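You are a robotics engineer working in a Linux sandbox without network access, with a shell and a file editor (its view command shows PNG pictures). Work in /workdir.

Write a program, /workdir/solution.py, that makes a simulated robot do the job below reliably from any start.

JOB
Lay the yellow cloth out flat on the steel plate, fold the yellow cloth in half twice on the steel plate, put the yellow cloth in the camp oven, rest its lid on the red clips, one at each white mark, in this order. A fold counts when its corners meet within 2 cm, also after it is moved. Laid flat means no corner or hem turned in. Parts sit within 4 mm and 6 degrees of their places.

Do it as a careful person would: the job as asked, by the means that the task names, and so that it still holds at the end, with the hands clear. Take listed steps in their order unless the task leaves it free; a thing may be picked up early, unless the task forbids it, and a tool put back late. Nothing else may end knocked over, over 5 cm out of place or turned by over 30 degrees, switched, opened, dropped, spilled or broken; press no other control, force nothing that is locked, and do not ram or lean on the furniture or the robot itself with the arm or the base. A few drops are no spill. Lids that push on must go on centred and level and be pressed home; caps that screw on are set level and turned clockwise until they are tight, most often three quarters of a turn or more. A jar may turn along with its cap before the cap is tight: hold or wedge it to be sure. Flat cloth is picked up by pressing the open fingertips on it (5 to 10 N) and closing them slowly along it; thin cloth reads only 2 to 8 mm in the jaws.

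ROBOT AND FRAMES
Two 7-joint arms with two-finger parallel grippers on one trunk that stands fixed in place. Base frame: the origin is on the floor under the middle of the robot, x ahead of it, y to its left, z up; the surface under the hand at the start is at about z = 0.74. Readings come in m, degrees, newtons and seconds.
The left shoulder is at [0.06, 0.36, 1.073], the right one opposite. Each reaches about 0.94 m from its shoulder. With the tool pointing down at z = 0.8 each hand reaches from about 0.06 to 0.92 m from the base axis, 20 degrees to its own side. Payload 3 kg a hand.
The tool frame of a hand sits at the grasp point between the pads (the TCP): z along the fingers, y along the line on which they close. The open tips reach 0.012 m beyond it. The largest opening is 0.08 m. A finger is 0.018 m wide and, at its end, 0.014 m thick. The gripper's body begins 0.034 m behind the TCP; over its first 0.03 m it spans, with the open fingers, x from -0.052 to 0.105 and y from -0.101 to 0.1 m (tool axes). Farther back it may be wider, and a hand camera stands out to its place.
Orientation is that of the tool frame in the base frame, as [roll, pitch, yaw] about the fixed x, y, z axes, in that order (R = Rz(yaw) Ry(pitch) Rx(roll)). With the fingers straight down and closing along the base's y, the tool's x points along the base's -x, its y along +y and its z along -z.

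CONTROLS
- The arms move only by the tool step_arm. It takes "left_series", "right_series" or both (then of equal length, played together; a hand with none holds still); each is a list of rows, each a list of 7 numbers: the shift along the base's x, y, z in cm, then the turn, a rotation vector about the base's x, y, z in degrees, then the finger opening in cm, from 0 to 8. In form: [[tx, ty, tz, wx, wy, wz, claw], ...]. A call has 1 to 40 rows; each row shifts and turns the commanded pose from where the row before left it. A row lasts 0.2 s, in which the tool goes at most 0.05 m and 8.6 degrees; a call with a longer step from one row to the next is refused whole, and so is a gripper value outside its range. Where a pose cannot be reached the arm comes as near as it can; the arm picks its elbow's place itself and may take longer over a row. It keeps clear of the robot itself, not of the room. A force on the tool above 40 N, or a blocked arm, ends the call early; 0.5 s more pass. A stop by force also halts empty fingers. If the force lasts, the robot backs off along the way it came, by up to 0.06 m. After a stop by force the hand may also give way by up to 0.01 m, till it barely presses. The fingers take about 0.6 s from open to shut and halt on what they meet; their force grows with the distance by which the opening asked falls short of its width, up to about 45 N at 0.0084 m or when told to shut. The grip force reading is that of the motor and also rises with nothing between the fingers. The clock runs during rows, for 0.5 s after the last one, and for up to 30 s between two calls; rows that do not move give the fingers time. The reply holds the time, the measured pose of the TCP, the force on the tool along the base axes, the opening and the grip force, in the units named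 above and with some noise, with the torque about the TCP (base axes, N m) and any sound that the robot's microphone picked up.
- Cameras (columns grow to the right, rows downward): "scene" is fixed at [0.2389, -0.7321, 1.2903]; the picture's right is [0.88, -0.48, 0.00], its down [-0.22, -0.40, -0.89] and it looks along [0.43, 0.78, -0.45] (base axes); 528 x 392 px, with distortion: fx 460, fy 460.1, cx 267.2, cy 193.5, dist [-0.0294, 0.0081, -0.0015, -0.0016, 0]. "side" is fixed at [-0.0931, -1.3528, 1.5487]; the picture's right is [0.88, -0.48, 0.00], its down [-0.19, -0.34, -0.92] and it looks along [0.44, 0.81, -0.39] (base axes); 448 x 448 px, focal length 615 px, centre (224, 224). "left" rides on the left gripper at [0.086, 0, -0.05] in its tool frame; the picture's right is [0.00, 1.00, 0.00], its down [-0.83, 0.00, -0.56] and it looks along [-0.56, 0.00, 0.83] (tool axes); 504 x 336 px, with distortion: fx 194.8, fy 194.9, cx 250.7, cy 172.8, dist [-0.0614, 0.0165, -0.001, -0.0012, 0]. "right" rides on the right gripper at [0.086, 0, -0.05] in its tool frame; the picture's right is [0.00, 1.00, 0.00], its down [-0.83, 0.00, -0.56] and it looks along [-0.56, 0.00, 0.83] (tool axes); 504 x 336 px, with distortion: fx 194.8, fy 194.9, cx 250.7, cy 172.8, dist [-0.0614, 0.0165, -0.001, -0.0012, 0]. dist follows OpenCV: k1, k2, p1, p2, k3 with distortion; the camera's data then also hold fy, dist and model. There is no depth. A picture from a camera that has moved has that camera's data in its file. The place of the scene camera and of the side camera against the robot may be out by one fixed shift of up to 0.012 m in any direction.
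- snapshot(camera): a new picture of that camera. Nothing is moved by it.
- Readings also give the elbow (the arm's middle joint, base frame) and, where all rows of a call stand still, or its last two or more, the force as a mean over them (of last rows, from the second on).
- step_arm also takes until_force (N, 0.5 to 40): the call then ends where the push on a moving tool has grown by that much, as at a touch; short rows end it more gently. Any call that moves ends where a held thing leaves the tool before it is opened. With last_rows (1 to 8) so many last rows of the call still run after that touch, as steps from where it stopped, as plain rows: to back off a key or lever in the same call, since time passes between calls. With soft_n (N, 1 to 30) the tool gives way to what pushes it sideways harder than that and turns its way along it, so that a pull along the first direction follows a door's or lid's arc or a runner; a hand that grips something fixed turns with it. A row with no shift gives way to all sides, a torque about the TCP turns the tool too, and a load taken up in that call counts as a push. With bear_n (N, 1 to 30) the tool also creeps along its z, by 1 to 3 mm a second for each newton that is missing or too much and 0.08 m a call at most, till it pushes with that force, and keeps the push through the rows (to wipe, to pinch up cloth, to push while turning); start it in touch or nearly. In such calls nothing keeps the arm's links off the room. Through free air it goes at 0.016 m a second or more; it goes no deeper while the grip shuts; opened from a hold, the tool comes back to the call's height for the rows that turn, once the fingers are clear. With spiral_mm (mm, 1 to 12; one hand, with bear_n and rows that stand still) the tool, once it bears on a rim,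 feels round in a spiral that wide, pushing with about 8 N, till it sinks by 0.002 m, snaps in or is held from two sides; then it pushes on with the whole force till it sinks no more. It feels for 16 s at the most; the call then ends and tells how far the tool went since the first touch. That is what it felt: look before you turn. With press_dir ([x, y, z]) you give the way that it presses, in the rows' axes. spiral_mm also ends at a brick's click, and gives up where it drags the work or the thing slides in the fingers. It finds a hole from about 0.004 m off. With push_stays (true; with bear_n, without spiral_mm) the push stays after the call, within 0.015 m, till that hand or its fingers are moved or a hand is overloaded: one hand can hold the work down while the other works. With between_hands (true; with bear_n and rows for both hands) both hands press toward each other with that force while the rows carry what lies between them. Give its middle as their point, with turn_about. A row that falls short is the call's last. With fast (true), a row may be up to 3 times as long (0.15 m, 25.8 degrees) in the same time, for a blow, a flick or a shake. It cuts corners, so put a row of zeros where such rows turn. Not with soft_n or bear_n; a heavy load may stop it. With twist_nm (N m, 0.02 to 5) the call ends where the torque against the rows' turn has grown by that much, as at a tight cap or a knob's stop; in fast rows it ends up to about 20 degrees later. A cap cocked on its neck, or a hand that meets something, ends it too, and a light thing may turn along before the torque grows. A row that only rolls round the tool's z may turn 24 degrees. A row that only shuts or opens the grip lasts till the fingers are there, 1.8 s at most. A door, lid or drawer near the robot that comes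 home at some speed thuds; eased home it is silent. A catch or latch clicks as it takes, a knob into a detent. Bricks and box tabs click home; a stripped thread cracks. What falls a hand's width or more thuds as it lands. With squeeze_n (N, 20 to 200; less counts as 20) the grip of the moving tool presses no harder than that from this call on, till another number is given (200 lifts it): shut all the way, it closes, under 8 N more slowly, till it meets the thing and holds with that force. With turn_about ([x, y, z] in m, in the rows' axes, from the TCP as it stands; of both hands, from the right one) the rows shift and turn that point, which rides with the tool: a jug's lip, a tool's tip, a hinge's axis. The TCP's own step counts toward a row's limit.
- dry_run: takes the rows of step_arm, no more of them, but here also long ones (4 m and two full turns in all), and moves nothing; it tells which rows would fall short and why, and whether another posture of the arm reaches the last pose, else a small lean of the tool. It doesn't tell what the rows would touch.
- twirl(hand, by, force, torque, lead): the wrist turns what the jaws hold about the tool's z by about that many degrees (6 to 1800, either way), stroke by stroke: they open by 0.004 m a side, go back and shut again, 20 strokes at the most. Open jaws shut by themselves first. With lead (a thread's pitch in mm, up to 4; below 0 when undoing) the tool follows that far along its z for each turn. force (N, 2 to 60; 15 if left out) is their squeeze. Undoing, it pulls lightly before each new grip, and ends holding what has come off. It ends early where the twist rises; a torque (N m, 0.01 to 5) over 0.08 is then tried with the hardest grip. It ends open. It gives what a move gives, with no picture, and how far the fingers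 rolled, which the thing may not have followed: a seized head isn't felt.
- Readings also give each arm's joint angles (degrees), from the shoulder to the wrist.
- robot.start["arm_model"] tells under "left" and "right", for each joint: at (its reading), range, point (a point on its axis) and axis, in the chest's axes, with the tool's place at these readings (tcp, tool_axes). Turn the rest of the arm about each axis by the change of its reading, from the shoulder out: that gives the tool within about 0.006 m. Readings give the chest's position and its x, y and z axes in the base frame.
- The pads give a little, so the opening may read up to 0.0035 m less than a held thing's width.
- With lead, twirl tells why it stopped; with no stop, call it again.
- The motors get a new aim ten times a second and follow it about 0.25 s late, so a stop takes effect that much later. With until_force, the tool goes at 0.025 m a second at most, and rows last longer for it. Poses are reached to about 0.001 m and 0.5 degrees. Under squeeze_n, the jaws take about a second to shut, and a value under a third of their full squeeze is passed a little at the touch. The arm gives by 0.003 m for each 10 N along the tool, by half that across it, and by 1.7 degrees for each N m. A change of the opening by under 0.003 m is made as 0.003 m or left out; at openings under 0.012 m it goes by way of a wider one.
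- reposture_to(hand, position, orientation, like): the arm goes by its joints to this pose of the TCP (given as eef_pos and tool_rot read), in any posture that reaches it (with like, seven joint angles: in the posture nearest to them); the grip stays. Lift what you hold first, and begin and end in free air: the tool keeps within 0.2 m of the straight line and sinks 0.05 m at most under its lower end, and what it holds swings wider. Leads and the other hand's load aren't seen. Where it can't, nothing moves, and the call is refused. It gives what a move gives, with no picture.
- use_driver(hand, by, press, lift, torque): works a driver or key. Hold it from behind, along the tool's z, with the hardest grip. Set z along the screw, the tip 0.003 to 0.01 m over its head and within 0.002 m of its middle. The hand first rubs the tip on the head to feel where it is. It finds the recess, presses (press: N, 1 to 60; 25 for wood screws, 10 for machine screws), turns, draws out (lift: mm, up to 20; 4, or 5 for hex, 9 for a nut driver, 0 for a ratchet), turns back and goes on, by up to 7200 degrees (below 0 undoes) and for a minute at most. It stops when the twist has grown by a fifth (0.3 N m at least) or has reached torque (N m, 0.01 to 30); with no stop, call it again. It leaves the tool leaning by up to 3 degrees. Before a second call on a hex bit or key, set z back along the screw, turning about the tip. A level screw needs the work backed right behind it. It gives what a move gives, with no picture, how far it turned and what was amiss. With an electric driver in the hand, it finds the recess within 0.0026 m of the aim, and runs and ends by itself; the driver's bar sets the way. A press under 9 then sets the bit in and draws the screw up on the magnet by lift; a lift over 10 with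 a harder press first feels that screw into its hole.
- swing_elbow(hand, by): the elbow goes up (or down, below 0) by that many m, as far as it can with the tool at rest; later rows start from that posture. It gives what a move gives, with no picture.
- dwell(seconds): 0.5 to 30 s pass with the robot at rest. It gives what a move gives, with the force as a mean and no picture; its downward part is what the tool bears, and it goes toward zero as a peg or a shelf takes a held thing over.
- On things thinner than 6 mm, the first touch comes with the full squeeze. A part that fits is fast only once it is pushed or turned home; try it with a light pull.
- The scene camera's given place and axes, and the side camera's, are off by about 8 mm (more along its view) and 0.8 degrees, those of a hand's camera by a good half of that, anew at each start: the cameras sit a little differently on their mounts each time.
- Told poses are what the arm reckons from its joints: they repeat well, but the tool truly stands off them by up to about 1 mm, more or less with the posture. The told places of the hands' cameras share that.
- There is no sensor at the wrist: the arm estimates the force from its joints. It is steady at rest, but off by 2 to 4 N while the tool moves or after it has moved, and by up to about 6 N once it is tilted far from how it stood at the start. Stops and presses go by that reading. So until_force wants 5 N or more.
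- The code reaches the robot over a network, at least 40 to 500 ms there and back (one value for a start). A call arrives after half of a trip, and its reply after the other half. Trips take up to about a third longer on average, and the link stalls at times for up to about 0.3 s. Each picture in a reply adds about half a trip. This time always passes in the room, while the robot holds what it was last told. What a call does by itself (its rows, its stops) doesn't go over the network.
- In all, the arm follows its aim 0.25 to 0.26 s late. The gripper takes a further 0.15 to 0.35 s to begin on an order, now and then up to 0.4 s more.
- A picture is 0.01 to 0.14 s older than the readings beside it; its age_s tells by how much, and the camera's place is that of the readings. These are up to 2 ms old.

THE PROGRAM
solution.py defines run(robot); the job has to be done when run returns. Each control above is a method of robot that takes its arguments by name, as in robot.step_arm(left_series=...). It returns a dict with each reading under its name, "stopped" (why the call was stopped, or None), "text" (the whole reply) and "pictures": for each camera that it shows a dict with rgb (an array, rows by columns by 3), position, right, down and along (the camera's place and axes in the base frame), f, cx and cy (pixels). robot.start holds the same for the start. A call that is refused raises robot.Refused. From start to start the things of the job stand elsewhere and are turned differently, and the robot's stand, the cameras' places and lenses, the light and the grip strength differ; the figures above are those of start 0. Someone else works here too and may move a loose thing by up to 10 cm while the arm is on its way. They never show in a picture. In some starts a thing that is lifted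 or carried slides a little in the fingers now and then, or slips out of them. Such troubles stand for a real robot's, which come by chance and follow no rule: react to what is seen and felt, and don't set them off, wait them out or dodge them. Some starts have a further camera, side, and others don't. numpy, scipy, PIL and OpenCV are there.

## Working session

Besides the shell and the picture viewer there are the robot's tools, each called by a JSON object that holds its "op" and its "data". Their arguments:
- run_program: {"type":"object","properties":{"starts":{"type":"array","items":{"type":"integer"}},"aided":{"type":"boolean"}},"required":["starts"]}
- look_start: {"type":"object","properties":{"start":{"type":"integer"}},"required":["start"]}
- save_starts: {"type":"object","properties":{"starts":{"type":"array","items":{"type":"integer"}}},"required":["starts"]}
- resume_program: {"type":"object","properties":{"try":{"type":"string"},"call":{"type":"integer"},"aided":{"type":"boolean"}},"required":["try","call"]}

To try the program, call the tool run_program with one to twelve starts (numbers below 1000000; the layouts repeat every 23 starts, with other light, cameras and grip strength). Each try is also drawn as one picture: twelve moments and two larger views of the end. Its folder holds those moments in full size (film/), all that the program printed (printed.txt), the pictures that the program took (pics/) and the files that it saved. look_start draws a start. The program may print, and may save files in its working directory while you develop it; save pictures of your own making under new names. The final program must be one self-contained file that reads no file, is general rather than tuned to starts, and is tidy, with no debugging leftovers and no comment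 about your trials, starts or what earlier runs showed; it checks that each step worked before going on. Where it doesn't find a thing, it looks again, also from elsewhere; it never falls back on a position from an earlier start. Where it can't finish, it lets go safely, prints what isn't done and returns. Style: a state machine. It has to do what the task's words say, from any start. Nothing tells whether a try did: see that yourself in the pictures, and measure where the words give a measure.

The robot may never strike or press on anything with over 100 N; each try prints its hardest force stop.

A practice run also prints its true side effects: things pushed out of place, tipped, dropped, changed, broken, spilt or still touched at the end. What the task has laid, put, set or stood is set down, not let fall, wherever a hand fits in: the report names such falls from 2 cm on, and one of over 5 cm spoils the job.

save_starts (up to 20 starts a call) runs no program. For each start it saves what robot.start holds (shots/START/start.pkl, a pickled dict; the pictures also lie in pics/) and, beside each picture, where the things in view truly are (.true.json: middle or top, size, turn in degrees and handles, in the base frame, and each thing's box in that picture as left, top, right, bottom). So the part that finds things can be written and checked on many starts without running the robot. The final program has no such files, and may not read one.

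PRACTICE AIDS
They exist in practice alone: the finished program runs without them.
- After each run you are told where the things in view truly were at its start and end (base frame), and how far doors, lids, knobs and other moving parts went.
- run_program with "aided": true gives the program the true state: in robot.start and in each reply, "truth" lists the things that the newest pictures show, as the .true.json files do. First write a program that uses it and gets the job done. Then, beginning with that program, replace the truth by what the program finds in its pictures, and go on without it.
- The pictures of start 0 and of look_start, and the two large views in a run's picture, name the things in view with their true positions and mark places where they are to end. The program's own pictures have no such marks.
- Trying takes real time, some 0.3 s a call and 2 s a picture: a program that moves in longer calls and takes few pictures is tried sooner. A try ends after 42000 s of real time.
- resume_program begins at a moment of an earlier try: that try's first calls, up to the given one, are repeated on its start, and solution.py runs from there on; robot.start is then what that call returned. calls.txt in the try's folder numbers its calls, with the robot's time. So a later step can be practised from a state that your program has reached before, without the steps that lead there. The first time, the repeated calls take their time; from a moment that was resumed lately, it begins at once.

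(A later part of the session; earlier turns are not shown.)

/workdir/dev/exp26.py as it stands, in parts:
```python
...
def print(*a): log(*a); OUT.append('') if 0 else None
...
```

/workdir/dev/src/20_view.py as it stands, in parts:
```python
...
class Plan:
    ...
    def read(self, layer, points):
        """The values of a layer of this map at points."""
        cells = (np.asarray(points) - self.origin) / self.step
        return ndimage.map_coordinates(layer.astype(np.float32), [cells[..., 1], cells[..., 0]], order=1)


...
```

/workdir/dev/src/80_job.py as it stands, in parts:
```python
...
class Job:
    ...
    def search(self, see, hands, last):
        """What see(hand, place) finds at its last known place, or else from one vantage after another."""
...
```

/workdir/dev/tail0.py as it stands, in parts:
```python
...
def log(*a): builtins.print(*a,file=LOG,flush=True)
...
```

View /tmp/c.png

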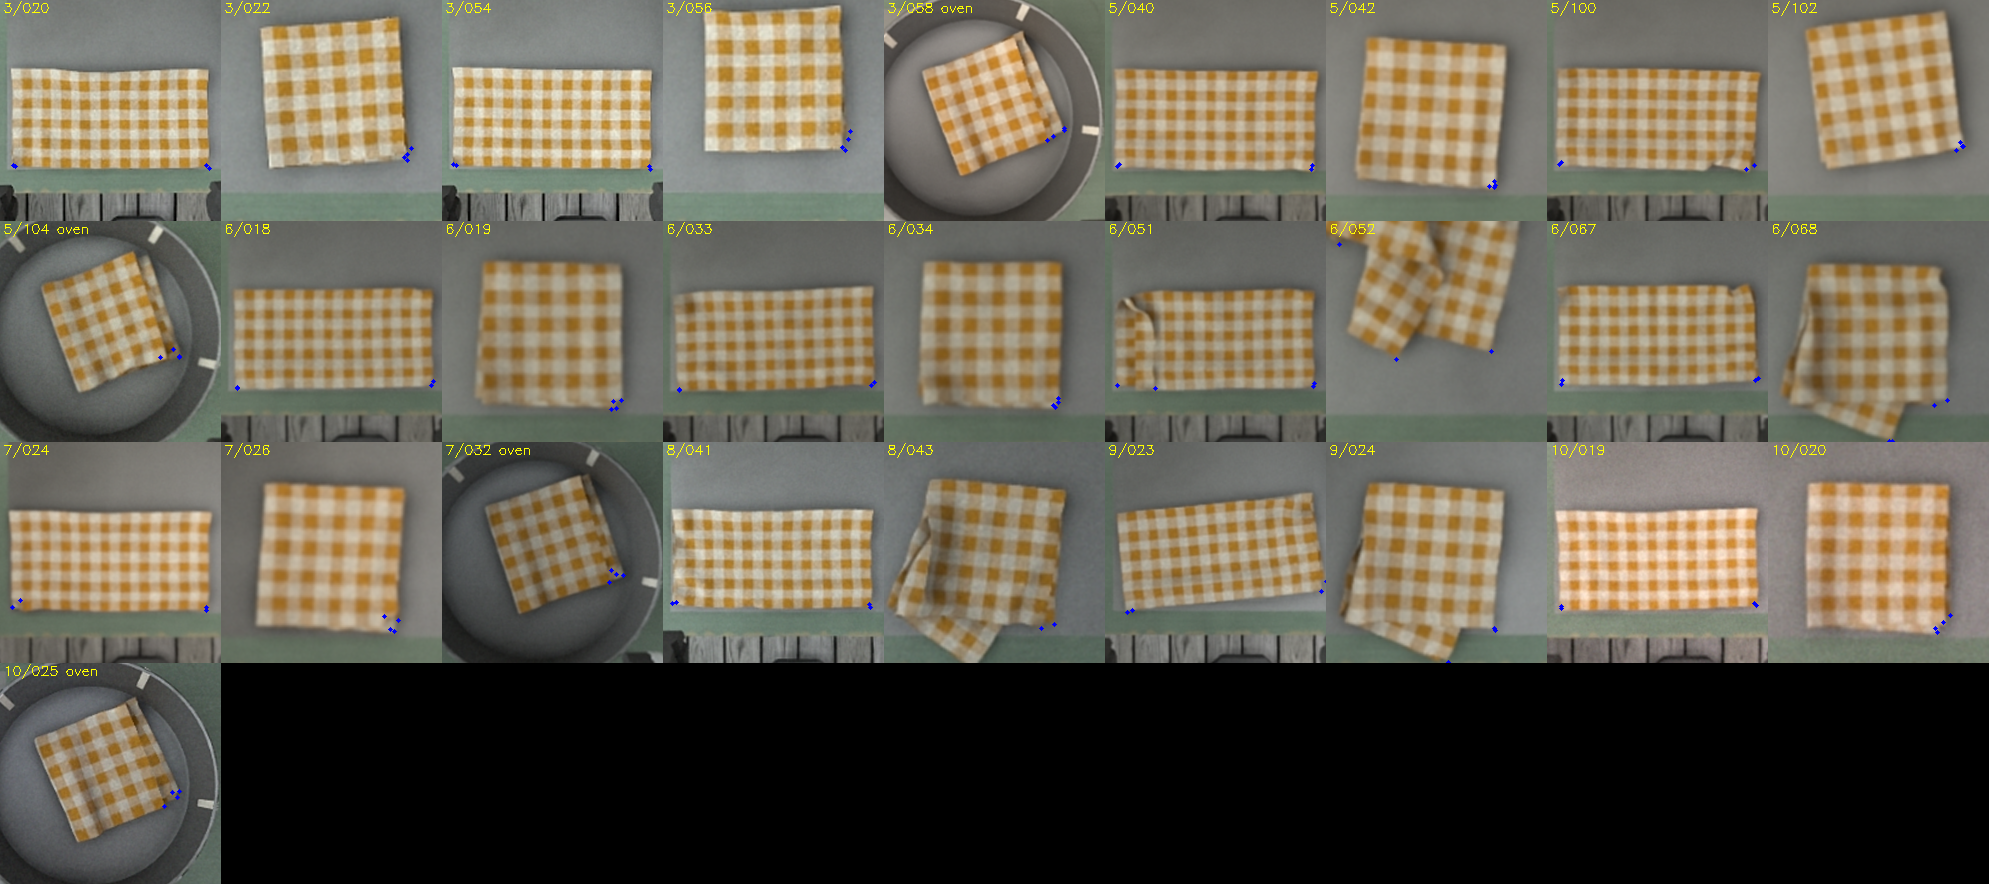

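```bash
cd /workdir; cat > /tmp/f2.py <<'E'
import glob,re,sys
for f in sorted(glob.glob('/workdir/runs/%s_start*/log.txt'%sys.argv[1])):
    L=open(f).read().split('\n')
    for i,l in enumerate(L):
        if "'bear_n': 6" in l and ' r(' in l:
            def g(l,h):
                m=re.search(h+r'\((\S+) (\S+) (\S+)\) \S+ \S+ w(\S+) F\((.*?)\)',l); return m and '%s z%s w%s F%s'%(m[1],m[3],m[4],m[5].replace(' ',','))
            j=next(k for k in range(i+1,i+12) if ' r(' in L[k])
            if 'stopped' in L[j] and 'blocked' in L[j]: continue
            nx=[x for x in L[j+1:j+7] if ' r(' in x and ' l(' in x]
            print(f.split('start')[1][:2],'| press',g(l,'r'),'| L',g(L[j-2],'l'),'| slid',g(L[j],'l'),g(L[j],'r'),'stop' if 'stopped' in L[j] else '','| up',*re.findall(r' w(\S+)',nx[0] if nx else ''))
E
python3 /tmp/f2.py 068
```

```text
10 | press 613 z757 w39.8 F-2,-1,5 | L 716 z755 w4.2 F-0,3,8 | slid 742 z755 w4.2 F-6,2,-0 636 z757 w3.6 F1,2,3  | up 4.2 3.6
3/ | press 612 z757 w39.7 F-1,0,6 | L 716 z753 w2.6 F1,-0,6 | slid 742 z753 w2.6 F-5,-0,1 634 z758 w3.5 F4,1,3  | up 2.6 3.5
3/ | press 614 z757 w40.0 F-1,-0,5 | L 717 z753 w3.5 F-0,-0,8 | slid 742 z753 w3.5 F-6,0,1 633 z758 w2.0 F4,2,4  | up 3.5 2.0
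5/ | press 612 z757 w39.7 F-0,2,4 | L 715 z755 w3.0 F-0,-3,7 | slid 741 z755 w3.0 F-6,-4,1 635 z757 w4.2 F4,-1,4  | up 3.0 4.2
5/ | press 614 z757 w40.2 F-1,-1,6 | L 717 z755 w4.6 F0,-2,6 | slid 742 z755 w4.6 F-8,-1,0 633 z758 w3.8 F5,1,5  | up 4.5 3.7
6/ | press 614 z757 w39.9 F-2,-2,5 | L 718 z756 w4.8 F-0,1,6 | slid 744 z756 w4.6 F-5,0,0 637 z757 w4.0 F1,-1,4  | up 4.4 3.8
6/ | press 611 z757 w39.9 F-1,-0,4 | L 715 z756 w2.9 F-0,1,6 | slid 742 z756 w2.9 F-4,-0,2 637 z757 w3.4 F1,-1,6  | up 2.9 3.4
6/ | press 619 z757 w40.1 F-2,-0,6 | L 722 z756 w4.6 F-1,0,8 | slid 747 z756 w4.4 F-9,2,4 639 z757 w2.1 F5,0,5  | up 4.4 2.1
7/ | press 615 z757 w40.3 F-2,-2,5 | L 718 z755 w4.6 F-1,1,7 | slid 742 z754 w4.2 F-6,0,5 636 z757 w4.2 F5,-0,3  | up 4.2 4.2
8/ | press 615 z757 w40.1 F-2,-0,4 | L 719 z755 w2.9 F-1,0,7 | slid 744 z755 w2.9 F-4,-0,4 636 z757 w2.3 F2,1,5  | up 2.9 2.3
9/ | press 624 z756 w40.0 F-0,1,7 | L 728 z755 w2.9 F-0,2,7 | slid 755 z755 w2.9 F-4,2,2 649 z756 w2.3 F2,0,2  | up 2.9 2.3
```

```bash
cd /workdir/dev; grep -n -A26 "def fold_strip" src_old1/70_laundry.py | cut -c1-170; grep -h "^VAR" ../runs/05[6-9]*/log.txt ../runs/06[0-3]*/log.txt | cut -c1-150
```

```text
VAR 'across',-0.01,0.012,5
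VAR 'along',-0.01,0.012,4
VAR 4.6,0.4,0.045,0.5,0.105,0.009,'across',-0.01,0.012,5
VAR 4.0,0.4,0.045,0.5,0.105,0.007,'along',-0.01,0.012,4
VAR 4.0,0.4,0.045,0.5,0.105,0.005,-15,-0.01,0.012,5
VAR 3.6,0.4,0.045,0.5,0.105,0.007,-15,-0.025,0.012,5
VAR dict(op=4,F=6,lift=0.004,pre=0.002,travel=0.028,sp=0.105,mg=0.007)
VAR dict(op=4,F=6,lift=0.004,pre=0.002,travel=0.028,sp=0.105,mg=0.007,over=0.03,tilt=55,side=-0.01)
```

```bash
cd /workdir/dev; wc -l src/*.py; cat mk.sh; cat src/10_base.py src/20_view.py
```

```text
  104 src/10_base.py
  119 src/20_view.py
  108 src/30_plate.py
  226 src/40_cloth.py
  165 src/50_oven.py
  163 src/60_arms.py
  330 src/70_laundry.py
  191 src/75_fitter.py
  411 src/80_job.py
 1817 total
#!/bin/bash
cd /workdir/dev; cat src/*.py "$@" > ../solution.py; python3 -m py_compile ../solution.py && rm -rf ../__pycache__
"""Store a camp oven: spread and fold the cloth, put it in the oven, set the clips, rest the lid on them.

The job is a state machine (class Job). Everything is found in the pictures of the two hand
cameras, which are first calibrated on the edges of the steel plate. Lengths are in metres,
angles in degrees, finger openings in centimetres, all in the base frame.
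"""
from collections import Counter
from contextlib import suppress
from dataclasses import dataclass
from itertools import product

import cv2
import numpy as np
from scipy import ndimage
from scipy.optimize import least_squares
from scipy.spatial.transform import Rotation

HANDS = ('left', 'right')
SIDE = {'left': 1, 'right': -1}
SHOULDER = {hand: np.array([0.06, 0.36 * SIDE[hand]]) for hand in HANDS}
SURFACE_Z = 0.74                # rough height of the table, refined by the calibration
PLUMB_REACH = 0.78              # from a shoulder, with the fingers straight down
TIP = 0.012                     # fingertips beyond the TCP
UP = np.array([0.0, 0.0, 1.0])


class Trouble(Exception):
    """A step did not work out."""


class Slipped(Trouble):
    """A hand lost what it held."""


class Unseen(Trouble):
    """A thing is not in the picture."""


class Unreachable(Trouble):
    """An arm fell short of a pose."""


# ---------------------------------------------------------------- geometry

def unit(angle):
    return np.array([np.cos(np.radians(angle)), np.sin(np.radians(angle))])


def heading(v):
    return float(np.degrees(np.arctan2(v[1], v[0])))


def wrap(angle, period=360.0):
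    return (angle + period / 2) % period - period / 2


def length(v):
    return float(np.linalg.norm(v))


def at(xy, z):
    """Points in the plane, given a height."""
    xy = np.asarray(xy, float)[..., :2]
    return np.concatenate([xy, np.broadcast_to(np.asarray(z, float)[..., None], xy.shape[:-1] + (1,))], -1)


def ring(centre, radius, angles):
    """Points at these headings round a centre."""
    return centre + np.asarray(radius)[..., None] * np.moveaxis(unit(np.asarray(angles)), 0, -1)


def spin(axis, angle):
    return Rotation.from_rotvec(np.asarray(axis, float) * angle, degrees=True).as_matrix()


def tipped(toward, angle):
    """The turn that swings downward fingers toward a heading."""
    return spin(at(unit(toward - 90), 0), angle)


def tool(yaw=0.0, lean=0.0):
    """Fingers down with the camera on the side opposite to yaw; lean swings the fingers toward yaw."""
    return tipped(yaw, lean) @ spin(UP, yaw) @ np.diag([-1.0, 1.0, -1.0])


def fit_line(points):
    """Middle and direction of the line through points."""
    middle = points.mean(0)
    return middle, np.linalg.svd(points - middle, full_matrices=False)[2][0]


def crossing(a, u, b, v):
    """Where the lines a + s u and b + t v meet."""
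    return a + u * np.linalg.solve(np.array([u, -v]).T, b - a)[0]


def disc(radius):
    return cv2.getStructuringElement(cv2.MORPH_ELLIPSE, (2 * radius + 1, 2 * radius + 1))


def box_corners(x, y, z):
    return np.array([[a, b, c] for a in x for b in y for c in z])


# ---------------------------------------------------------------- pictures

GREEN, WARM, LIGHT = range(3)


class View:
    """A hand camera's picture, as log colours against those of the table top.

    The channels are GREEN (green over red and blue), WARM (red over blue) and LIGHT. Pixels
    that show the hand itself are NaN. Where little of the table shows, its colour is the one given.
    """

    def __init__(self, picture, tcp, axes, opening, mount, table=None):
        self.told_place = np.array(picture['position'], float)
        self.told_axes = np.array([picture['right'], picture['down'], picture['along']], float).T
        self.focal = np.array([picture['f'], picture.get('fy', picture['f'])], float)
        self.centre = np.array([picture['cx'], picture['cy']], float)
        self.dist = np.array(picture.get('dist', np.zeros(5)), float)
        self.remount(mount)
        r, g, b = np.moveaxis(np.log(picture['rgb'].astype(np.float32) + 4), 2, 0)
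        self.colours = np.dstack([g - (r + b) / 2, r - b, (r + g + b) / 3])
        self.colours[self._hand_mask(tcp, axes, opening)] = np.nan
        self.table = self._table_colour(table)
        self.colours -= self.table

    def remount(self, mount):
        """Correct the told camera pose by a shift and a turn in the camera's own axes."""
        self.place = self.told_place + self.told_axes @ mount[:3]
        self.axes = self.told_axes @ Rotation.from_rotvec(mount[3:], degrees=True).as_matrix()

    def _hand_mask(self, tcp, axes, opening):
        mask = np.zeros(self.colours.shape[:2], np.uint8)
        for side in (-1, 1):
            span = side * (opening / 2 + np.array([-0.004, 0.021]))
            finger = box_corners((-0.013, 0.013), span, (-0.036, TIP + 0.003))
            cv2.fillConvexPoly(mask, cv2.convexHull(self.project(tcp + finger @ axes.T).astype(np.int32)), 1)
        mask[int(self.project(tcp + axes @ [0.036, 0, -0.027])[1]):] = 1
        return mask > 0

    def _table_colour(self, last):
        smooth = cv2.blur(self.colours, (5, 5)).reshape(-1, 3)
        green = smooth[(smooth[:, GREEN] > 0.07) & (np.abs(smooth[:, WARM]) < 0.22) & (smooth[:, LIGHT] > 3.6)]
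        if len(green) < 6000 and last is not None:
            return last
        if len(green) < 1500:
            raise Trouble('the table top is not in the picture')
        rough = np.median(green, axis=0)
        return np.median(green[np.abs(green[:, WARM] - rough[WARM]) < 0.05], axis=0)

    def project(self, points):
        q = (np.asarray(points, float) - self.place) @ self.axes
        depth = np.maximum(q[..., 2], 1e-3)
        x, y = q[..., 0] / depth, q[..., 1] / depth
        r2 = np.minimum(x * x + y * y, 4.0)
        k1, k2, p1, p2, k3 = self.dist
        gain = 1 + r2 * (k1 + r2 * (k2 + r2 * k3))
        flat = np.stack([x * gain + 2 * p1 * x * y + p2 * (r2 + 2 * x * x),
                         y * gain + 2 * p2 * x * y + p1 * (r2 + 2 * y * y)], -1)
        return np.clip(flat * self.focal + self.centre, -3000, 3000)

    def rays(self, pixels):
        """Lines of sight in the camera's own axes."""
        flat = (np.asarray(pixels, float).reshape(-1, 1, 2) - self.centre) / self.focal
        stop = (cv2.TERM_CRITERIA_COUNT, 30, 0)
        return at(cv2.undistortPointsIter(flat, np.eye(3), self.dist, None, None, stop)[:, 0], 1.0)

    def drop(self, rays, z):
        """Where lines of sight meet the height z."""
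        ways = rays @ self.axes.T
        return (self.place + ways * ((z - self.place[2]) / ways[:, 2])[:, None])[:, :2]

    def sample(self, points):
        """The colours seen at points in space."""
        pixels = self.project(points).astype(np.float32)
        grid = pixels.reshape(-1, pixels.shape[-2], 2)
        seen = cv2.remap(self.colours, grid, None, cv2.INTER_LINEAR, borderValue=(np.nan,) * 3)
        return seen.reshape(pixels.shape[:-1] + (3,))


class Plan:
    """A view redrawn as a square map of one height; rows run along y, columns along x."""

    def __init__(self, view, centre, reach, z, step):
        self.step, self.z = step, z
        self.origin = np.asarray(centre, float)[:2] - reach
        ticks = np.arange(int(2 * reach / step) + 1)
        self.xy = self.points(np.dstack(np.meshgrid(ticks, ticks)))
        self.colours = view.sample(at(self.xy, z))

    def points(self, cells):
        return self.origin + self.step * np.asarray(cells, float)

    def read(self, layer, points):
        """The values of a layer of this map at points."""
        cells = (np.asarray(points) - self.origin) / self.step
        return ndimage.map_coordinates(layer.astype(np.float32), [cells[..., 1], cells[..., 0]], order=1)


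def find_step(view, points, normals, z, reach, level):
    """Trace an edge: near each point, where level(colours) passes from below 0 to above 0 along the normal.

    Returns the places found and which of the points they belong to.
    """
    offsets = np.arange(-reach - 0.004, reach + 0.0041, 0.0005)
    levels = level(view.sample(at(points[:, None] + normals[..., None, :] * offsets[:, None], z)))
    levels = np.clip(levels, -1, 1)
    span = 8
    sums = np.cumsum(np.nan_to_num(levels), 1) / span
    after, before = sums[:, 2 * span:] - sums[:, span:-span], sums[:, span:-span] - sums[:, :-2 * span]
    best = np.argmax(after - before, 1)
    rows = np.arange(len(points))
    window = levels[rows[:, None], best[:, None] + np.arange(1, 2 * span + 1)]
    good = (window[:, :3].mean(1) < -0.5) & (window[:, -3:].mean(1) > 0.5) & np.isfinite(window).all(1)
    low, high = window[:, :3].mean(1, keepdims=True), window[:, -3:].mean(1, keepdims=True)
    share = ((window - low) / np.maximum(high - low, 1e-3)).mean(1)
    shift = offsets[best] + 0.00025 + 0.008 * (1 - share)
    return (points + normals * shift[:, None])[good], good
```

```bash
cd /workdir/dev; cat src/30_plate.py src/40_cloth.py
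```

```text
# ---------------------------------------------------------------- the plate and the cameras' mounts

def greenness(colours):
    """About 1 on the table top, about -1 on bare steel, NaN on anything coloured."""
    level = 1 + colours[..., GREEN] / 0.052
    return np.where(np.abs(colours[..., WARM]) < 0.12, level, np.nan)


@dataclass
class Plate:
    """The steel plate; its own axes u and v run away from the robot and to the left."""
    centre: np.ndarray
    yaw: float
    half: np.ndarray
    z: float
    brink: float                # u of the table's near edge

    def point(self, u, v):
        return self.centre + u * unit(self.yaw) + v * unit(self.yaw + 90)

    def local(self, xy):
        return (np.asarray(xy)[..., :2] - self.centre) @ np.array([unit(self.yaw), unit(self.yaw + 90)]).T

    def sides(self):
        """Outward normal, distance from the middle and half length of each side."""
        return [(unit(self.yaw + 90 * k), self.half[k % 2], self.half[1 - k % 2]) for k in range(4)]


def find_plate(views):
    """The grey rectangle in the green top, from the straight colour steps in all the views."""
    middle, step, bins = np.array([0.75, 0.0]), 0.004, 400
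    places, slopes = [], []
    for view in views:
        plan = Plan(view, middle, 0.55, SURFACE_Z, step)
        level = cv2.GaussianBlur(np.clip(greenness(plan.colours), -1, 1), (3, 3), 0)
        slope = np.nan_to_num(np.dstack(np.gradient(level)[::-1]))
        steep = np.linalg.norm(slope, axis=2) > 0.25
        places.append(plan.xy[steep] - middle)
        slopes.append(slope[steep])
    places, slopes = np.vstack(places), np.vstack(slopes)
    ticks = (np.arange(bins) - bins / 2 + 0.5) * step
    widths = ticks[None, :] - ticks[:, None]

    def profile(angle):
        rise = slopes @ unit(angle)
        square = np.abs(rise) > 0.95 * np.linalg.norm(slopes, axis=1)
        cells = (places @ unit(angle) / step + bins / 2).astype(int)
        return ndimage.gaussian_filter1d(np.bincount(cells[square], rise[square], bins), 1.0)

    def span(angle):
        rise = profile(angle)
        score = np.sqrt(np.outer(np.maximum(-rise, 0), np.maximum(rise, 0))) * ((widths > 0.29) & (widths < 0.5))
        low, high = np.unravel_index(np.argmax(score), score.shape)
        return score[low, high], ticks[low], ticks[high]

    yaw = max(np.arange(-30.0, 30.1), key=lambda a: span(a)[0] + span(a + 90)[0])
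    (deep, near, far), (wide, right, left) = span(yaw), span(yaw + 90)
    if min(deep, wide) < 8:
        raise Trouble('the steel plate is not in sight')
    brink = ticks[np.argmax(profile(yaw) * (ticks < near))]
    centre = middle + unit(yaw) * (near + far) / 2 + unit(yaw + 90) * (right + left) / 2
    return Plate(centre, yaw, np.array([far - near, left - right]) / 2, SURFACE_Z, brink - (near + far) / 2)


def calibrate(views, plate):
    """Fit both cameras' mounts and the plate so that all views agree on the plate's edges."""
    def unpack(x):
        mounts = {'left': x[0:6], 'right': x[6:12]}
        for hand in HANDS:
            for view in views[hand]:
                view.remount(mounts[hand])
        return mounts, Plate(x[12:14], x[14], x[15:17], x[17], plate.brink)

    def misfit(x):
        sides = unpack(x)[1].sides()
        parts = [x[:12] / np.tile([0.005] * 3 + [0.5] * 3, 2), [(x[17] - SURFACE_Z) / 0.004]]
        for view, k, rays in traces:
            gaps = (view.drop(rays, x[17]) - x[12:14]) @ sides[k][0] - sides[k][1]
            parts.append(gaps / 0.002)
        return np.concatenate(parts)

    x = np.r_[np.zeros(12), plate.centre, plate.yaw, plate.half, plate.z]
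    for reach in (0.02, 0.004):
        guess, traces = unpack(x)[1], []
        for view in views['left'] + views['right']:
            for k, (normal, distance, half) in enumerate(guess.sides()):
                along = np.linspace(-0.92, 0.92, 30)[:, None] * half * np.array([-normal[1], normal[0]])
                found, _ = find_step(view, guess.centre + normal * distance + along, normal, guess.z, reach, greenness)
                if len(found) >= 5:
                    traces.append((view, k, view.rays(view.project(at(found, guess.z)))))
        if len(traces) < 12:
            raise Trouble('too few edges of the steel plate are in sight')
        x = least_squares(misfit, x, loss='soft_l1', f_scale=0.5, x_scale='jac').x
    if np.median(np.abs(misfit(x)[13:])) > 0.5:
        raise Trouble('the views of the steel plate disagree')
    return unpack(x)


def find_brink(views, plate):
    """The u of the table's near edge, traced in calibrated views."""
    line = plate.point(plate.brink, 0) + np.linspace(-0.3, 0.3, 120)[:, None] * unit(plate.yaw + 90)
    found = np.vstack([find_step(view, line, unit(plate.yaw), plate.z, 0.016, greenness)[0] for view in views])
    LOGRIM('brink', len(found))
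    if len(found) < 15:
        raise Trouble('the edge of the table is not in sight')
    return float(np.median(plate.local(found)[:, 0]))


# ---------------------------------------------------------------- the cloth

CLOTH = 0.273                   # side of the square cloth
CHECK = CLOTH / 10              # period of its gingham
GRIP_DEPTH = 0.026              # how far inside a hem the TCP is set down for a pinch
BLUR = 0.003                    # how far the outline seen lies outside the true one
CLOSEST = 0.086                 # least spacing of the two hands


@dataclass
class Hem:
    """A straight piece of hem that lies open; the cloth is on the left of the way from start to end."""
    start: np.ndarray
    end: np.ndarray
    shade: int                  # 1 where the outermost stripe is yellow, -1 where it is white
    leg_at_start: float = 0.0   # length of the hem that it meets in a corner, if any
    leg_at_end: float = 0.0

    @property
    def span(self):
        return length(self.end - self.start)

    @property
    def along(self):
        return (self.end - self.start) / self.span

    @property
    def inward(self):
        return np.array([-self.along[1], self.along[0]])


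@dataclass
class Grips:
    """Two pinch points on one hem, the left one first when the hem faces the robot."""
    points: list
    margins: np.ndarray         # from each to the end of what is seen of the hem
    corners: np.ndarray         # whether that end is a corner of the cloth
    worth: float                # their spacing, less what had to be given up in safe distance

    @property
    def yaw(self):
        return heading(self.points[0] - self.points[1]) - 90

    @property
    def spacing(self):
        return length(self.points[0] - self.points[1])

    @property
    def middle(self):
        return (self.points[0] + self.points[1]) / 2

    def moved(self, pivot, shift, turn):
        points = [pivot + shift + spin(UP, turn)[:2, :2] @ (point - pivot) for point in self.points]
        return Grips(points, self.margins, self.corners, self.worth)

    def overhang(self, spacing):
        """How far the middle of the whole hem lies to the left of the middle between the hands."""
        hidden = CLOTH - spacing - self.margins.sum()
        return (self.margins[0] - self.margins[1] + hidden * (int(self.corners[1]) - int(self.corners[0]))) / 2


@dataclass
class Box:
    """The rectangle that the outline follows; sides and corners count from the far one, leftward."""
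    centre: np.ndarray
    yaw: float
    size: np.ndarray            # along yaw and across it
    side_gaps: np.ndarray       # how far the outline strays from each side
    corner_gaps: np.ndarray     # how far it keeps from each corner

    def fits(self, long, short, play, corner_play):
        """Whether the outline is a rectangle with these sides."""
        return (np.abs(np.sort(self.size) - (short, long)).max() < 0.012
                and (self.side_gaps < play).all() and (self.corner_gaps < corner_play).all())

    def diagonal(self, k):
        """The way out over a corner."""
        return unit(self.yaw + 45 + 90 * k)

    def corner(self, k):
        signs = np.array([(1, 1), (-1, 1), (-1, -1), (1, -1)][k])
        return self.centre + (signs * self.size / 2) @ np.array([unit(self.yaw), unit(self.yaw + 90)])


class Cloth:
    """The cloth as one view shows it: its outline and the hems along that outline."""

    def __init__(self, view, centre, reach, plate, z=None):
        self.plan = Plan(view, centre, reach, (z or plate.z) + 0.001, 0.001)
        colours = cv2.GaussianBlur(self.plan.colours, (0, 0), 0.8)
        self.warm = np.nan_to_num(colours[..., WARM])
        not_red = colours[..., GREEN] > -0.3
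        yellow = cv2.morphologyEx(np.uint8((self.warm > 0.78) & not_red), cv2.MORPH_OPEN, disc(1))
        on_table = plate.local(self.plan.xy)[..., 0] > plate.brink + 0.007
        mask = np.uint8((self.warm > 0.1) & not_red & on_table) & cv2.dilate(yellow, disc(25))
        mask = cv2.morphologyEx(cv2.morphologyEx(mask, cv2.MORPH_OPEN, disc(2)), cv2.MORPH_CLOSE, disc(10))
        labels, _ = ndimage.label(mask)
        counts = np.bincount(labels[yellow > 0], minlength=2)[1:]
        if counts.max() < 600:
            raise Unseen('the cloth is not in sight')
        self.mask = ndimage.binary_fill_holes(labels == 1 + np.argmax(counts))
        blind = np.pad(np.isnan(colours[..., WARM]), 1, constant_values=True)
        self.whole = not (cv2.dilate(np.uint8(blind), disc(3))[1:-1, 1:-1] & self.mask).any()
        self.area = self.mask.sum() * self.plan.step ** 2
        self.centre = self.plan.xy[self.mask].mean(0)
        contour = max(cv2.findContours(np.uint8(self.mask), cv2.RETR_EXTERNAL, cv2.CHAIN_APPROX_NONE)[0], key=len)
        self.outline = self.plan.points(contour[::1 if cv2.contourArea(contour, oriented=True) > 0 else -1, 0])

    def box(self):
        (x, y), size, yaw = cv2.minAreaRect(np.float32(1000 * self.outline))
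        size = np.array(size[::1 if abs(wrap(yaw, 180)) <= 45 else -1]) / 1000
        centre, yaw = np.array([x, y]) / 1000, wrap(yaw, 90)
        for _ in range(3):
            offsets, slopes, gaps = [], [], []
            for k in range(4):
                out, along = ((self.outline - centre) @ unit(yaw + 90 * (k + j)) for j in (0, 1))
                side = (out > 0) & (np.abs(along) < size[1 - k % 2] / 2 - 0.022)
                if side.sum() < 10:
                    return Box(centre, yaw, size, np.ones(4), np.ones(4))
                out, along = out[side], along[side]
                offsets.append(np.percentile(out, 65))
                gaps.append(np.abs(out - offsets[-1]).max())
                slopes.append((np.polyfit(along, out, 1)[0], np.ptp(along) ** 2 / (np.std(out) + 0.001)))
            offsets, slopes = np.array(offsets), np.array(slopes)
            centre = centre + (offsets[:2] - offsets[2:]) / 2 @ np.array([unit(yaw), unit(yaw + 90)])
            size = offsets[:2] + offsets[2:]
            yaw -= np.degrees(np.average(slopes[:, 0], weights=slopes[:, 1]))
        box = Box(centre, yaw, size - 2 * BLUR, np.array(gaps), None)
        box.corner_gaps = np.array([0 if self.covers(box.corner(k)) else np.linalg.norm(self.outline - box.corner(k), axis=1).min()
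                                    for k in range(4)])
        return box

    def _straight_stretches(self):
        """Evenly spaced points along each nearly straight stretch of the outline, and the way inward from it."""
        smooth = np.float32(1000 * ndimage.gaussian_filter1d(self.outline, 2.5, axis=0, mode='wrap'))
        bends = sorted(np.argmin(np.abs(smooth - p).sum(1)) for p in cv2.approxPolyDP(smooth, 3.5, True))
        for first, last in zip(bends, bends[1:] + [bends[0] + len(smooth)]):
            points = np.take(self.outline, np.arange(first, last + 1), axis=0, mode='wrap')
            if length(points[-1] - points[0]) > 0.02:
                middle, along = fit_line(points)
                along *= np.sign(along @ (points[-1] - points[0]))
                inward = np.array([-along[1], along[0]])
                ticks = np.arange((points[0] - middle) @ along, (points[-1] - middle) @ along, 0.001)
                bow = np.polyfit((points - middle) @ along, (points - middle) @ inward, 2 if len(ticks) > 80 else 1)
                yield middle + ticks[:, None] * along + np.polyval(bow, ticks)[:, None] * inward, inward

    def hems(self, checks=2):
        """Hems, in order round the outline: behind them so many checks run parallel, beginning with a whole stripe."""
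        depths = 0.004 + np.arange(27 * checks) * CHECK / 27
        pieces = []
        for line, inward in self._straight_stretches():
            warm = self.plan.read(self.warm, line[:, None] + depths[:, None] * inward)
            waves = (warm * np.exp(-2j * np.pi * (depths / CHECK - 0.25))).reshape(-1, checks, 27).mean(2)
            waves = ndimage.uniform_filter1d(waves, 27, axis=0, mode='reflect')
            runs = []
            for shade, blur in ((1, 0.0026), (-1, 0.0013)):
                depth = blur - np.angle(shade * waves * np.exp(2j * np.pi * blur / CHECK)) * CHECK / (2 * np.pi)
                good = ((np.abs(depth - blur) < 0.0033) & (np.abs(waves) > 0.06)).all(1)
                for run, in ndimage.find_objects(ndimage.label(good)[0]):
                    if run.stop - run.start >= 18:
                        ends = line[[run.start, run.stop - 1]] + depth[run, 0].mean() * inward
                        runs.append((run.start, Hem(ends[0], ends[1], shade)))
            pieces += [hem for _, hem in sorted(runs, key=lambda run: run[0])]
        return join_hems(pieces)

    def covers(self, point):
        return self.plan.read(self.mask, np.array([point]))[0] > 0.5

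    def single_grips(self):
        """Pinch points for one hand, each with the way inward: near corners first, then on hems, then on the bare outline."""
        def worth(hem):
            leg = max(hem.leg_at_start, hem.leg_at_end)
            return hem.span + 0.2 * (leg > 0) + 0.5 * leg

        for hem in sorted(self.hems(1), key=worth, reverse=True):
            along = 0.04 if hem.leg_at_start else hem.span - 0.04 if hem.leg_at_end else hem.span / 2
            yield hem.start + along * hem.along + GRIP_DEPTH * hem.inward, hem.inward
        for point in self.outline[::len(self.outline) // 6]:
            inward = unit(heading(self.centre - point))
            yield point + GRIP_DEPTH * inward, inward

    def hem_grips(self):
        """For each hem, pleated or not, that is open far enough: where two hands can pinch one layer of it."""
        hems = self.hems()
        for k, first in enumerate(hems):
            last = None
            for hem in hems[k:] + hems[:k]:
                if last and not (hem.shade == last.shade and length(hem.start - last.end) < 0.07
                                 and abs(wrap(heading(hem.along) - heading(first.along))) < 30):
                    break
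                last = hem
                span, legs = length(last.end - first.start), np.array([first.leg_at_start, last.leg_at_end])
                corners = (legs > 0.06) & ((legs == legs.max()) | (span > CLOTH - 0.02))
                ends = ((first.start, first.along, first.inward), (last.end, -last.along, last.inward))
                wanted, least = np.array([(0.04, 0.033) if corner else
                                          (0.016, 0.012) if self.covers(end - 0.025 * along + 0.012 * inward) else
                                          (0.032, 0.025) for corner, (end, along, inward) in zip(corners, ends)]).T
                share = max(0.0, (CLOSEST + wanted.sum() - span) / (wanted - least).sum())
                if share <= 1:
                    margins = wanted + share * (least - wanted)
                    points = [end + m * along + GRIP_DEPTH * inward for m, (end, along, inward) in zip(margins, ends)]
                    yield Grips(points, margins, corners, span - wanted.sum())


def join_hems(hems):
    """Join pieces that are in line with each other, and mark the corners where two hems meet."""
    def meeting(a, b):
        return length(b.start - a.end), wrap(heading(b.along) - heading(a.along))

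    k = 0
    while len(hems) > 1 and k < len(hems):
        a, b = hems[k - 1], hems[k]
        gap, turn = meeting(a, b)
        if gap < 0.035 and abs(turn) < 16 and a.shade == b.shade and abs((b.start - a.end) @ a.inward) < 0.007:
            a.end = b.end
            del hems[k]
        else:
            k += 1
    for a, b in zip(hems, hems[1:] + hems[:1]):
        gap, turn = meeting(a, b)
        if gap < 0.045 and abs(turn - 90) < 18:
            a.end = b.start = crossing(a.start, a.along, b.start, b.along)
            a.leg_at_end, b.leg_at_start = b.span, a.span
    return [hem for hem in hems if hem.span > 0.025]
```

```bash
cd /workdir/dev; cat src/60_arms.py
```

```text
# ---------------------------------------------------------------- the arms

@dataclass
class Pose:
    """Where a hand is to go; whatever is None stays as it is."""
    place: object = None
    axes: object = None
    opening: float = None


def attitude(hand, axes):
    """The tool's tilt (a level rotation vector) and its yaw, the latter within the range of that wrist."""
    normal = np.cross(-UP, axes[:, 2])
    tilt = normal / max(length(normal), 1e-9) * np.degrees(np.arctan2(length(normal), -axes[2, 2]))
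    middle = -63.0 * SIDE[hand]
    return np.r_[tilt[:2], middle + wrap(heading(-spin(tilt, -1) @ axes[:, 0]) - middle)]


class Arms:
    """The two arms: their last readings, their moves and their cameras."""

    def __init__(self, robot):
        self.robot, self.state = robot, robot.start
        self.opening = {hand: min(8.0, round(100 * self.width(hand), 1)) for hand in HANDS}
        self.mounts = {hand: np.zeros(6) for hand in HANDS}
        self.table = dict.fromkeys(HANDS)

    def tcp(self, hand):
        return np.array(self.state[hand + '_eef_pos'])

    def axes(self, hand):
        return Rotation.from_euler('xyz', self.state[hand + '_tool_rot'], degrees=True).as_matrix()

    def width(self, hand):
        return self.state[hand + '_grip_width']

    def force(self, hand):
        return np.array(self.state[hand + '_force'])

    def look(self, hand):
        picture = self.robot.snapshot(camera=hand)['pictures'][hand]
        view = View(picture, self.tcp(hand), self.axes(hand), self.width(hand), self.mounts[hand], self.table[hand])
        self.table[hand] = view.table
        return view

    def rows(self, ways, step, turn):
        """Rows for straight moves through ways, each of which gives some hands a Pose."""
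        hands = [hand for hand in HANDS if any(hand in way for way in ways)]
        now = {h: np.r_[self.tcp(h), attitude(h, self.axes(h)), self.opening[h]] for h in hands}
        tracks = {h: [now[h]] for h in hands}
        for way in ways:
            goal = {h: now[h].copy() for h in hands}
            for h, pose in way.items():
                if pose.place is not None:
                    goal[h][:3] = pose.place
                if pose.axes is not None:
                    goal[h][3:6] = attitude(h, pose.axes)
                if pose.opening is not None:
                    goal[h][6] = pose.opening
            gaps = [goal[h] - now[h] for h in hands]
            count = int(max(max(length(g[:3]) / step, (length(g[3:5]) + abs(g[5])) / turn) for g in gaps)) + 1
            for h in hands:
                tracks[h] += list(np.linspace(now[h], goal[h], count + 1)[1:])
            now = goal
        series = {}
        for h in hands:
            track = np.array(tracks[h])
            turns = (Rotation.from_rotvec(at(track[:, 3:5], 0), degrees=True)
                     * Rotation.from_rotvec(track[:, 5:6] * UP, degrees=True))
            series[h] = np.c_[100 * np.diff(track[:, :3], axis=0),
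                              (turns[1:] * turns[:-1].inv()).as_rotvec(degrees=True), track[1:, 6]].tolist()
        return series

    def play(self, series, **options):
        """Run rows. Returns whether a touch ended them; any other stop is trouble."""
        for first in range(0, max(map(len, series.values())), 40):
            part = {hand: rows[first:first + 40] for hand, rows in series.items()}
            self.state = self.robot.step_arm(**{hand + '_series': rows for hand, rows in part.items()}, **options)
            self.opening.update({hand: rows[-1][6] for hand, rows in part.items()})
            stopped = self.state['stopped']
            if stopped and 'left the tool' in stopped:
                raise Slipped('a hand lost its hold')
            if stopped and 'until_force' in options:
                return True
            if stopped:
                raise Trouble('a move was stopped: ' + stopped)
            if 'out of reach' in self.state['text']:
                raise Unreachable('a pose is out of reach')
        return False

    def move(self, *ways, step=0.045, turn=8.0, **options):
        return self.play(self.rows(ways, step, turn), **options)

    def travel(self, way):
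        """Go through free air to poses; on the way each arm turns, high up, into a plain posture with its elbow out."""
        def station(hand, place):
            arm = place[:2] - SHOULDER[hand]
            return at(SHOULDER[hand] + unit(heading(arm)) * np.clip(length(arm), 0.56, 0.7), max(place[2], SURFACE_Z + 0.24))

        for hand in way:
            if self.cramped(hand):
                self.rise((hand,), SURFACE_Z + 0.19)
        self.rise(way, SURFACE_Z + 0.13)
        self.move({hand: Pose(None if self.cramped(hand) else station(hand, self.tcp(hand)), None, pose.opening)
                   for hand, pose in way.items()})
        for hand, pose in way.items():
            self.reposture(hand, station(hand, pose.place), pose.axes)
        self.move(way)

    def cramped(self, hand):
        """Whether a hand points outward close to its shoulder, where a straight move upward may flip the wrist."""
        arm = self.tcp(hand)[:2] - SHOULDER[hand]
        return length(arm) < 0.63 and self.axes(hand)[:2, 2] @ unit(heading(arm)) > 0.35

    def reposture(self, hand, place, axes):
        inward = -SIDE[hand] * heading(place[:2] - SHOULDER[hand])
        roll = inward + SIDE[hand] * attitude(hand, axes)[2]
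        out = float(np.interp(roll, (-205, -185, 85, 100), (55, 15, 15, 0)))
        for like in ({'like': [inward - out, 20, out, 110, 0, 50, float(np.clip(roll, -200, 112))]}, {}):
            try:
                self.state = self.robot.reposture_to(
                    hand=hand, position=place.tolist(),
                    orientation=Rotation.from_matrix(axes).as_euler('xyz', degrees=True).tolist(), **like)
                return
            except self.robot.Refused:
                log('REFUSED', self.state[hand + '_joint angles'])
                continue
        self.move({hand: Pose(place, axes)})

    def arrive(self, *ways, within=0.002, **options):
        """Move, then take out what is left of the distance to the last way."""
        self.move(*ways, {hand: Pose() for hand in ways[-1]}, **options)
        for _ in range(3):
            gaps = {hand: pose.place - self.tcp(hand) for hand, pose in ways[-1].items()}
            if all(length(gap) < within for gap in gaps.values()):
                return
            self.move({hand: Pose(self.tcp(hand) + gap * (1 if length(gap) > 0.003 else 0.6), ways[-1][hand].axes)
                       for hand, gap in gaps.items()})

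    def work(self, hands, openings, shift=(0, 0, 0), **options):
        """Rows that run through finger openings, all with the same shift of the hands."""
        rows = [[*(100 * np.asarray(shift, float)), 0, 0, 0, opening] for opening in openings]
        return self.play({hand: rows for hand in hands}, **options)

    def shut(self, hands, **options):
        """Close the fingers fully; a soft thing that gives way in them can end a call early."""
        for _ in range(4):
            with suppress(Slipped):
                return self.work(hands, [0, 0], **options)

    def holds(self, hand):
        return self.opening[hand] == 0 and self.width(hand) > 0.0008

    def rise(self, hands, z):
        """Lift hands straight up to at least a height."""
        low = {hand: Pose(at(self.tcp(hand), z)) for hand in hands if self.tcp(hand)[2] < z - 0.005}
        if low:
            with suppress(Unreachable):
                self.move(low)
        if any(self.tcp(hand)[2] < z - 0.04 for hand in low):
            raise Unreachable('a hand does not get clear')
```

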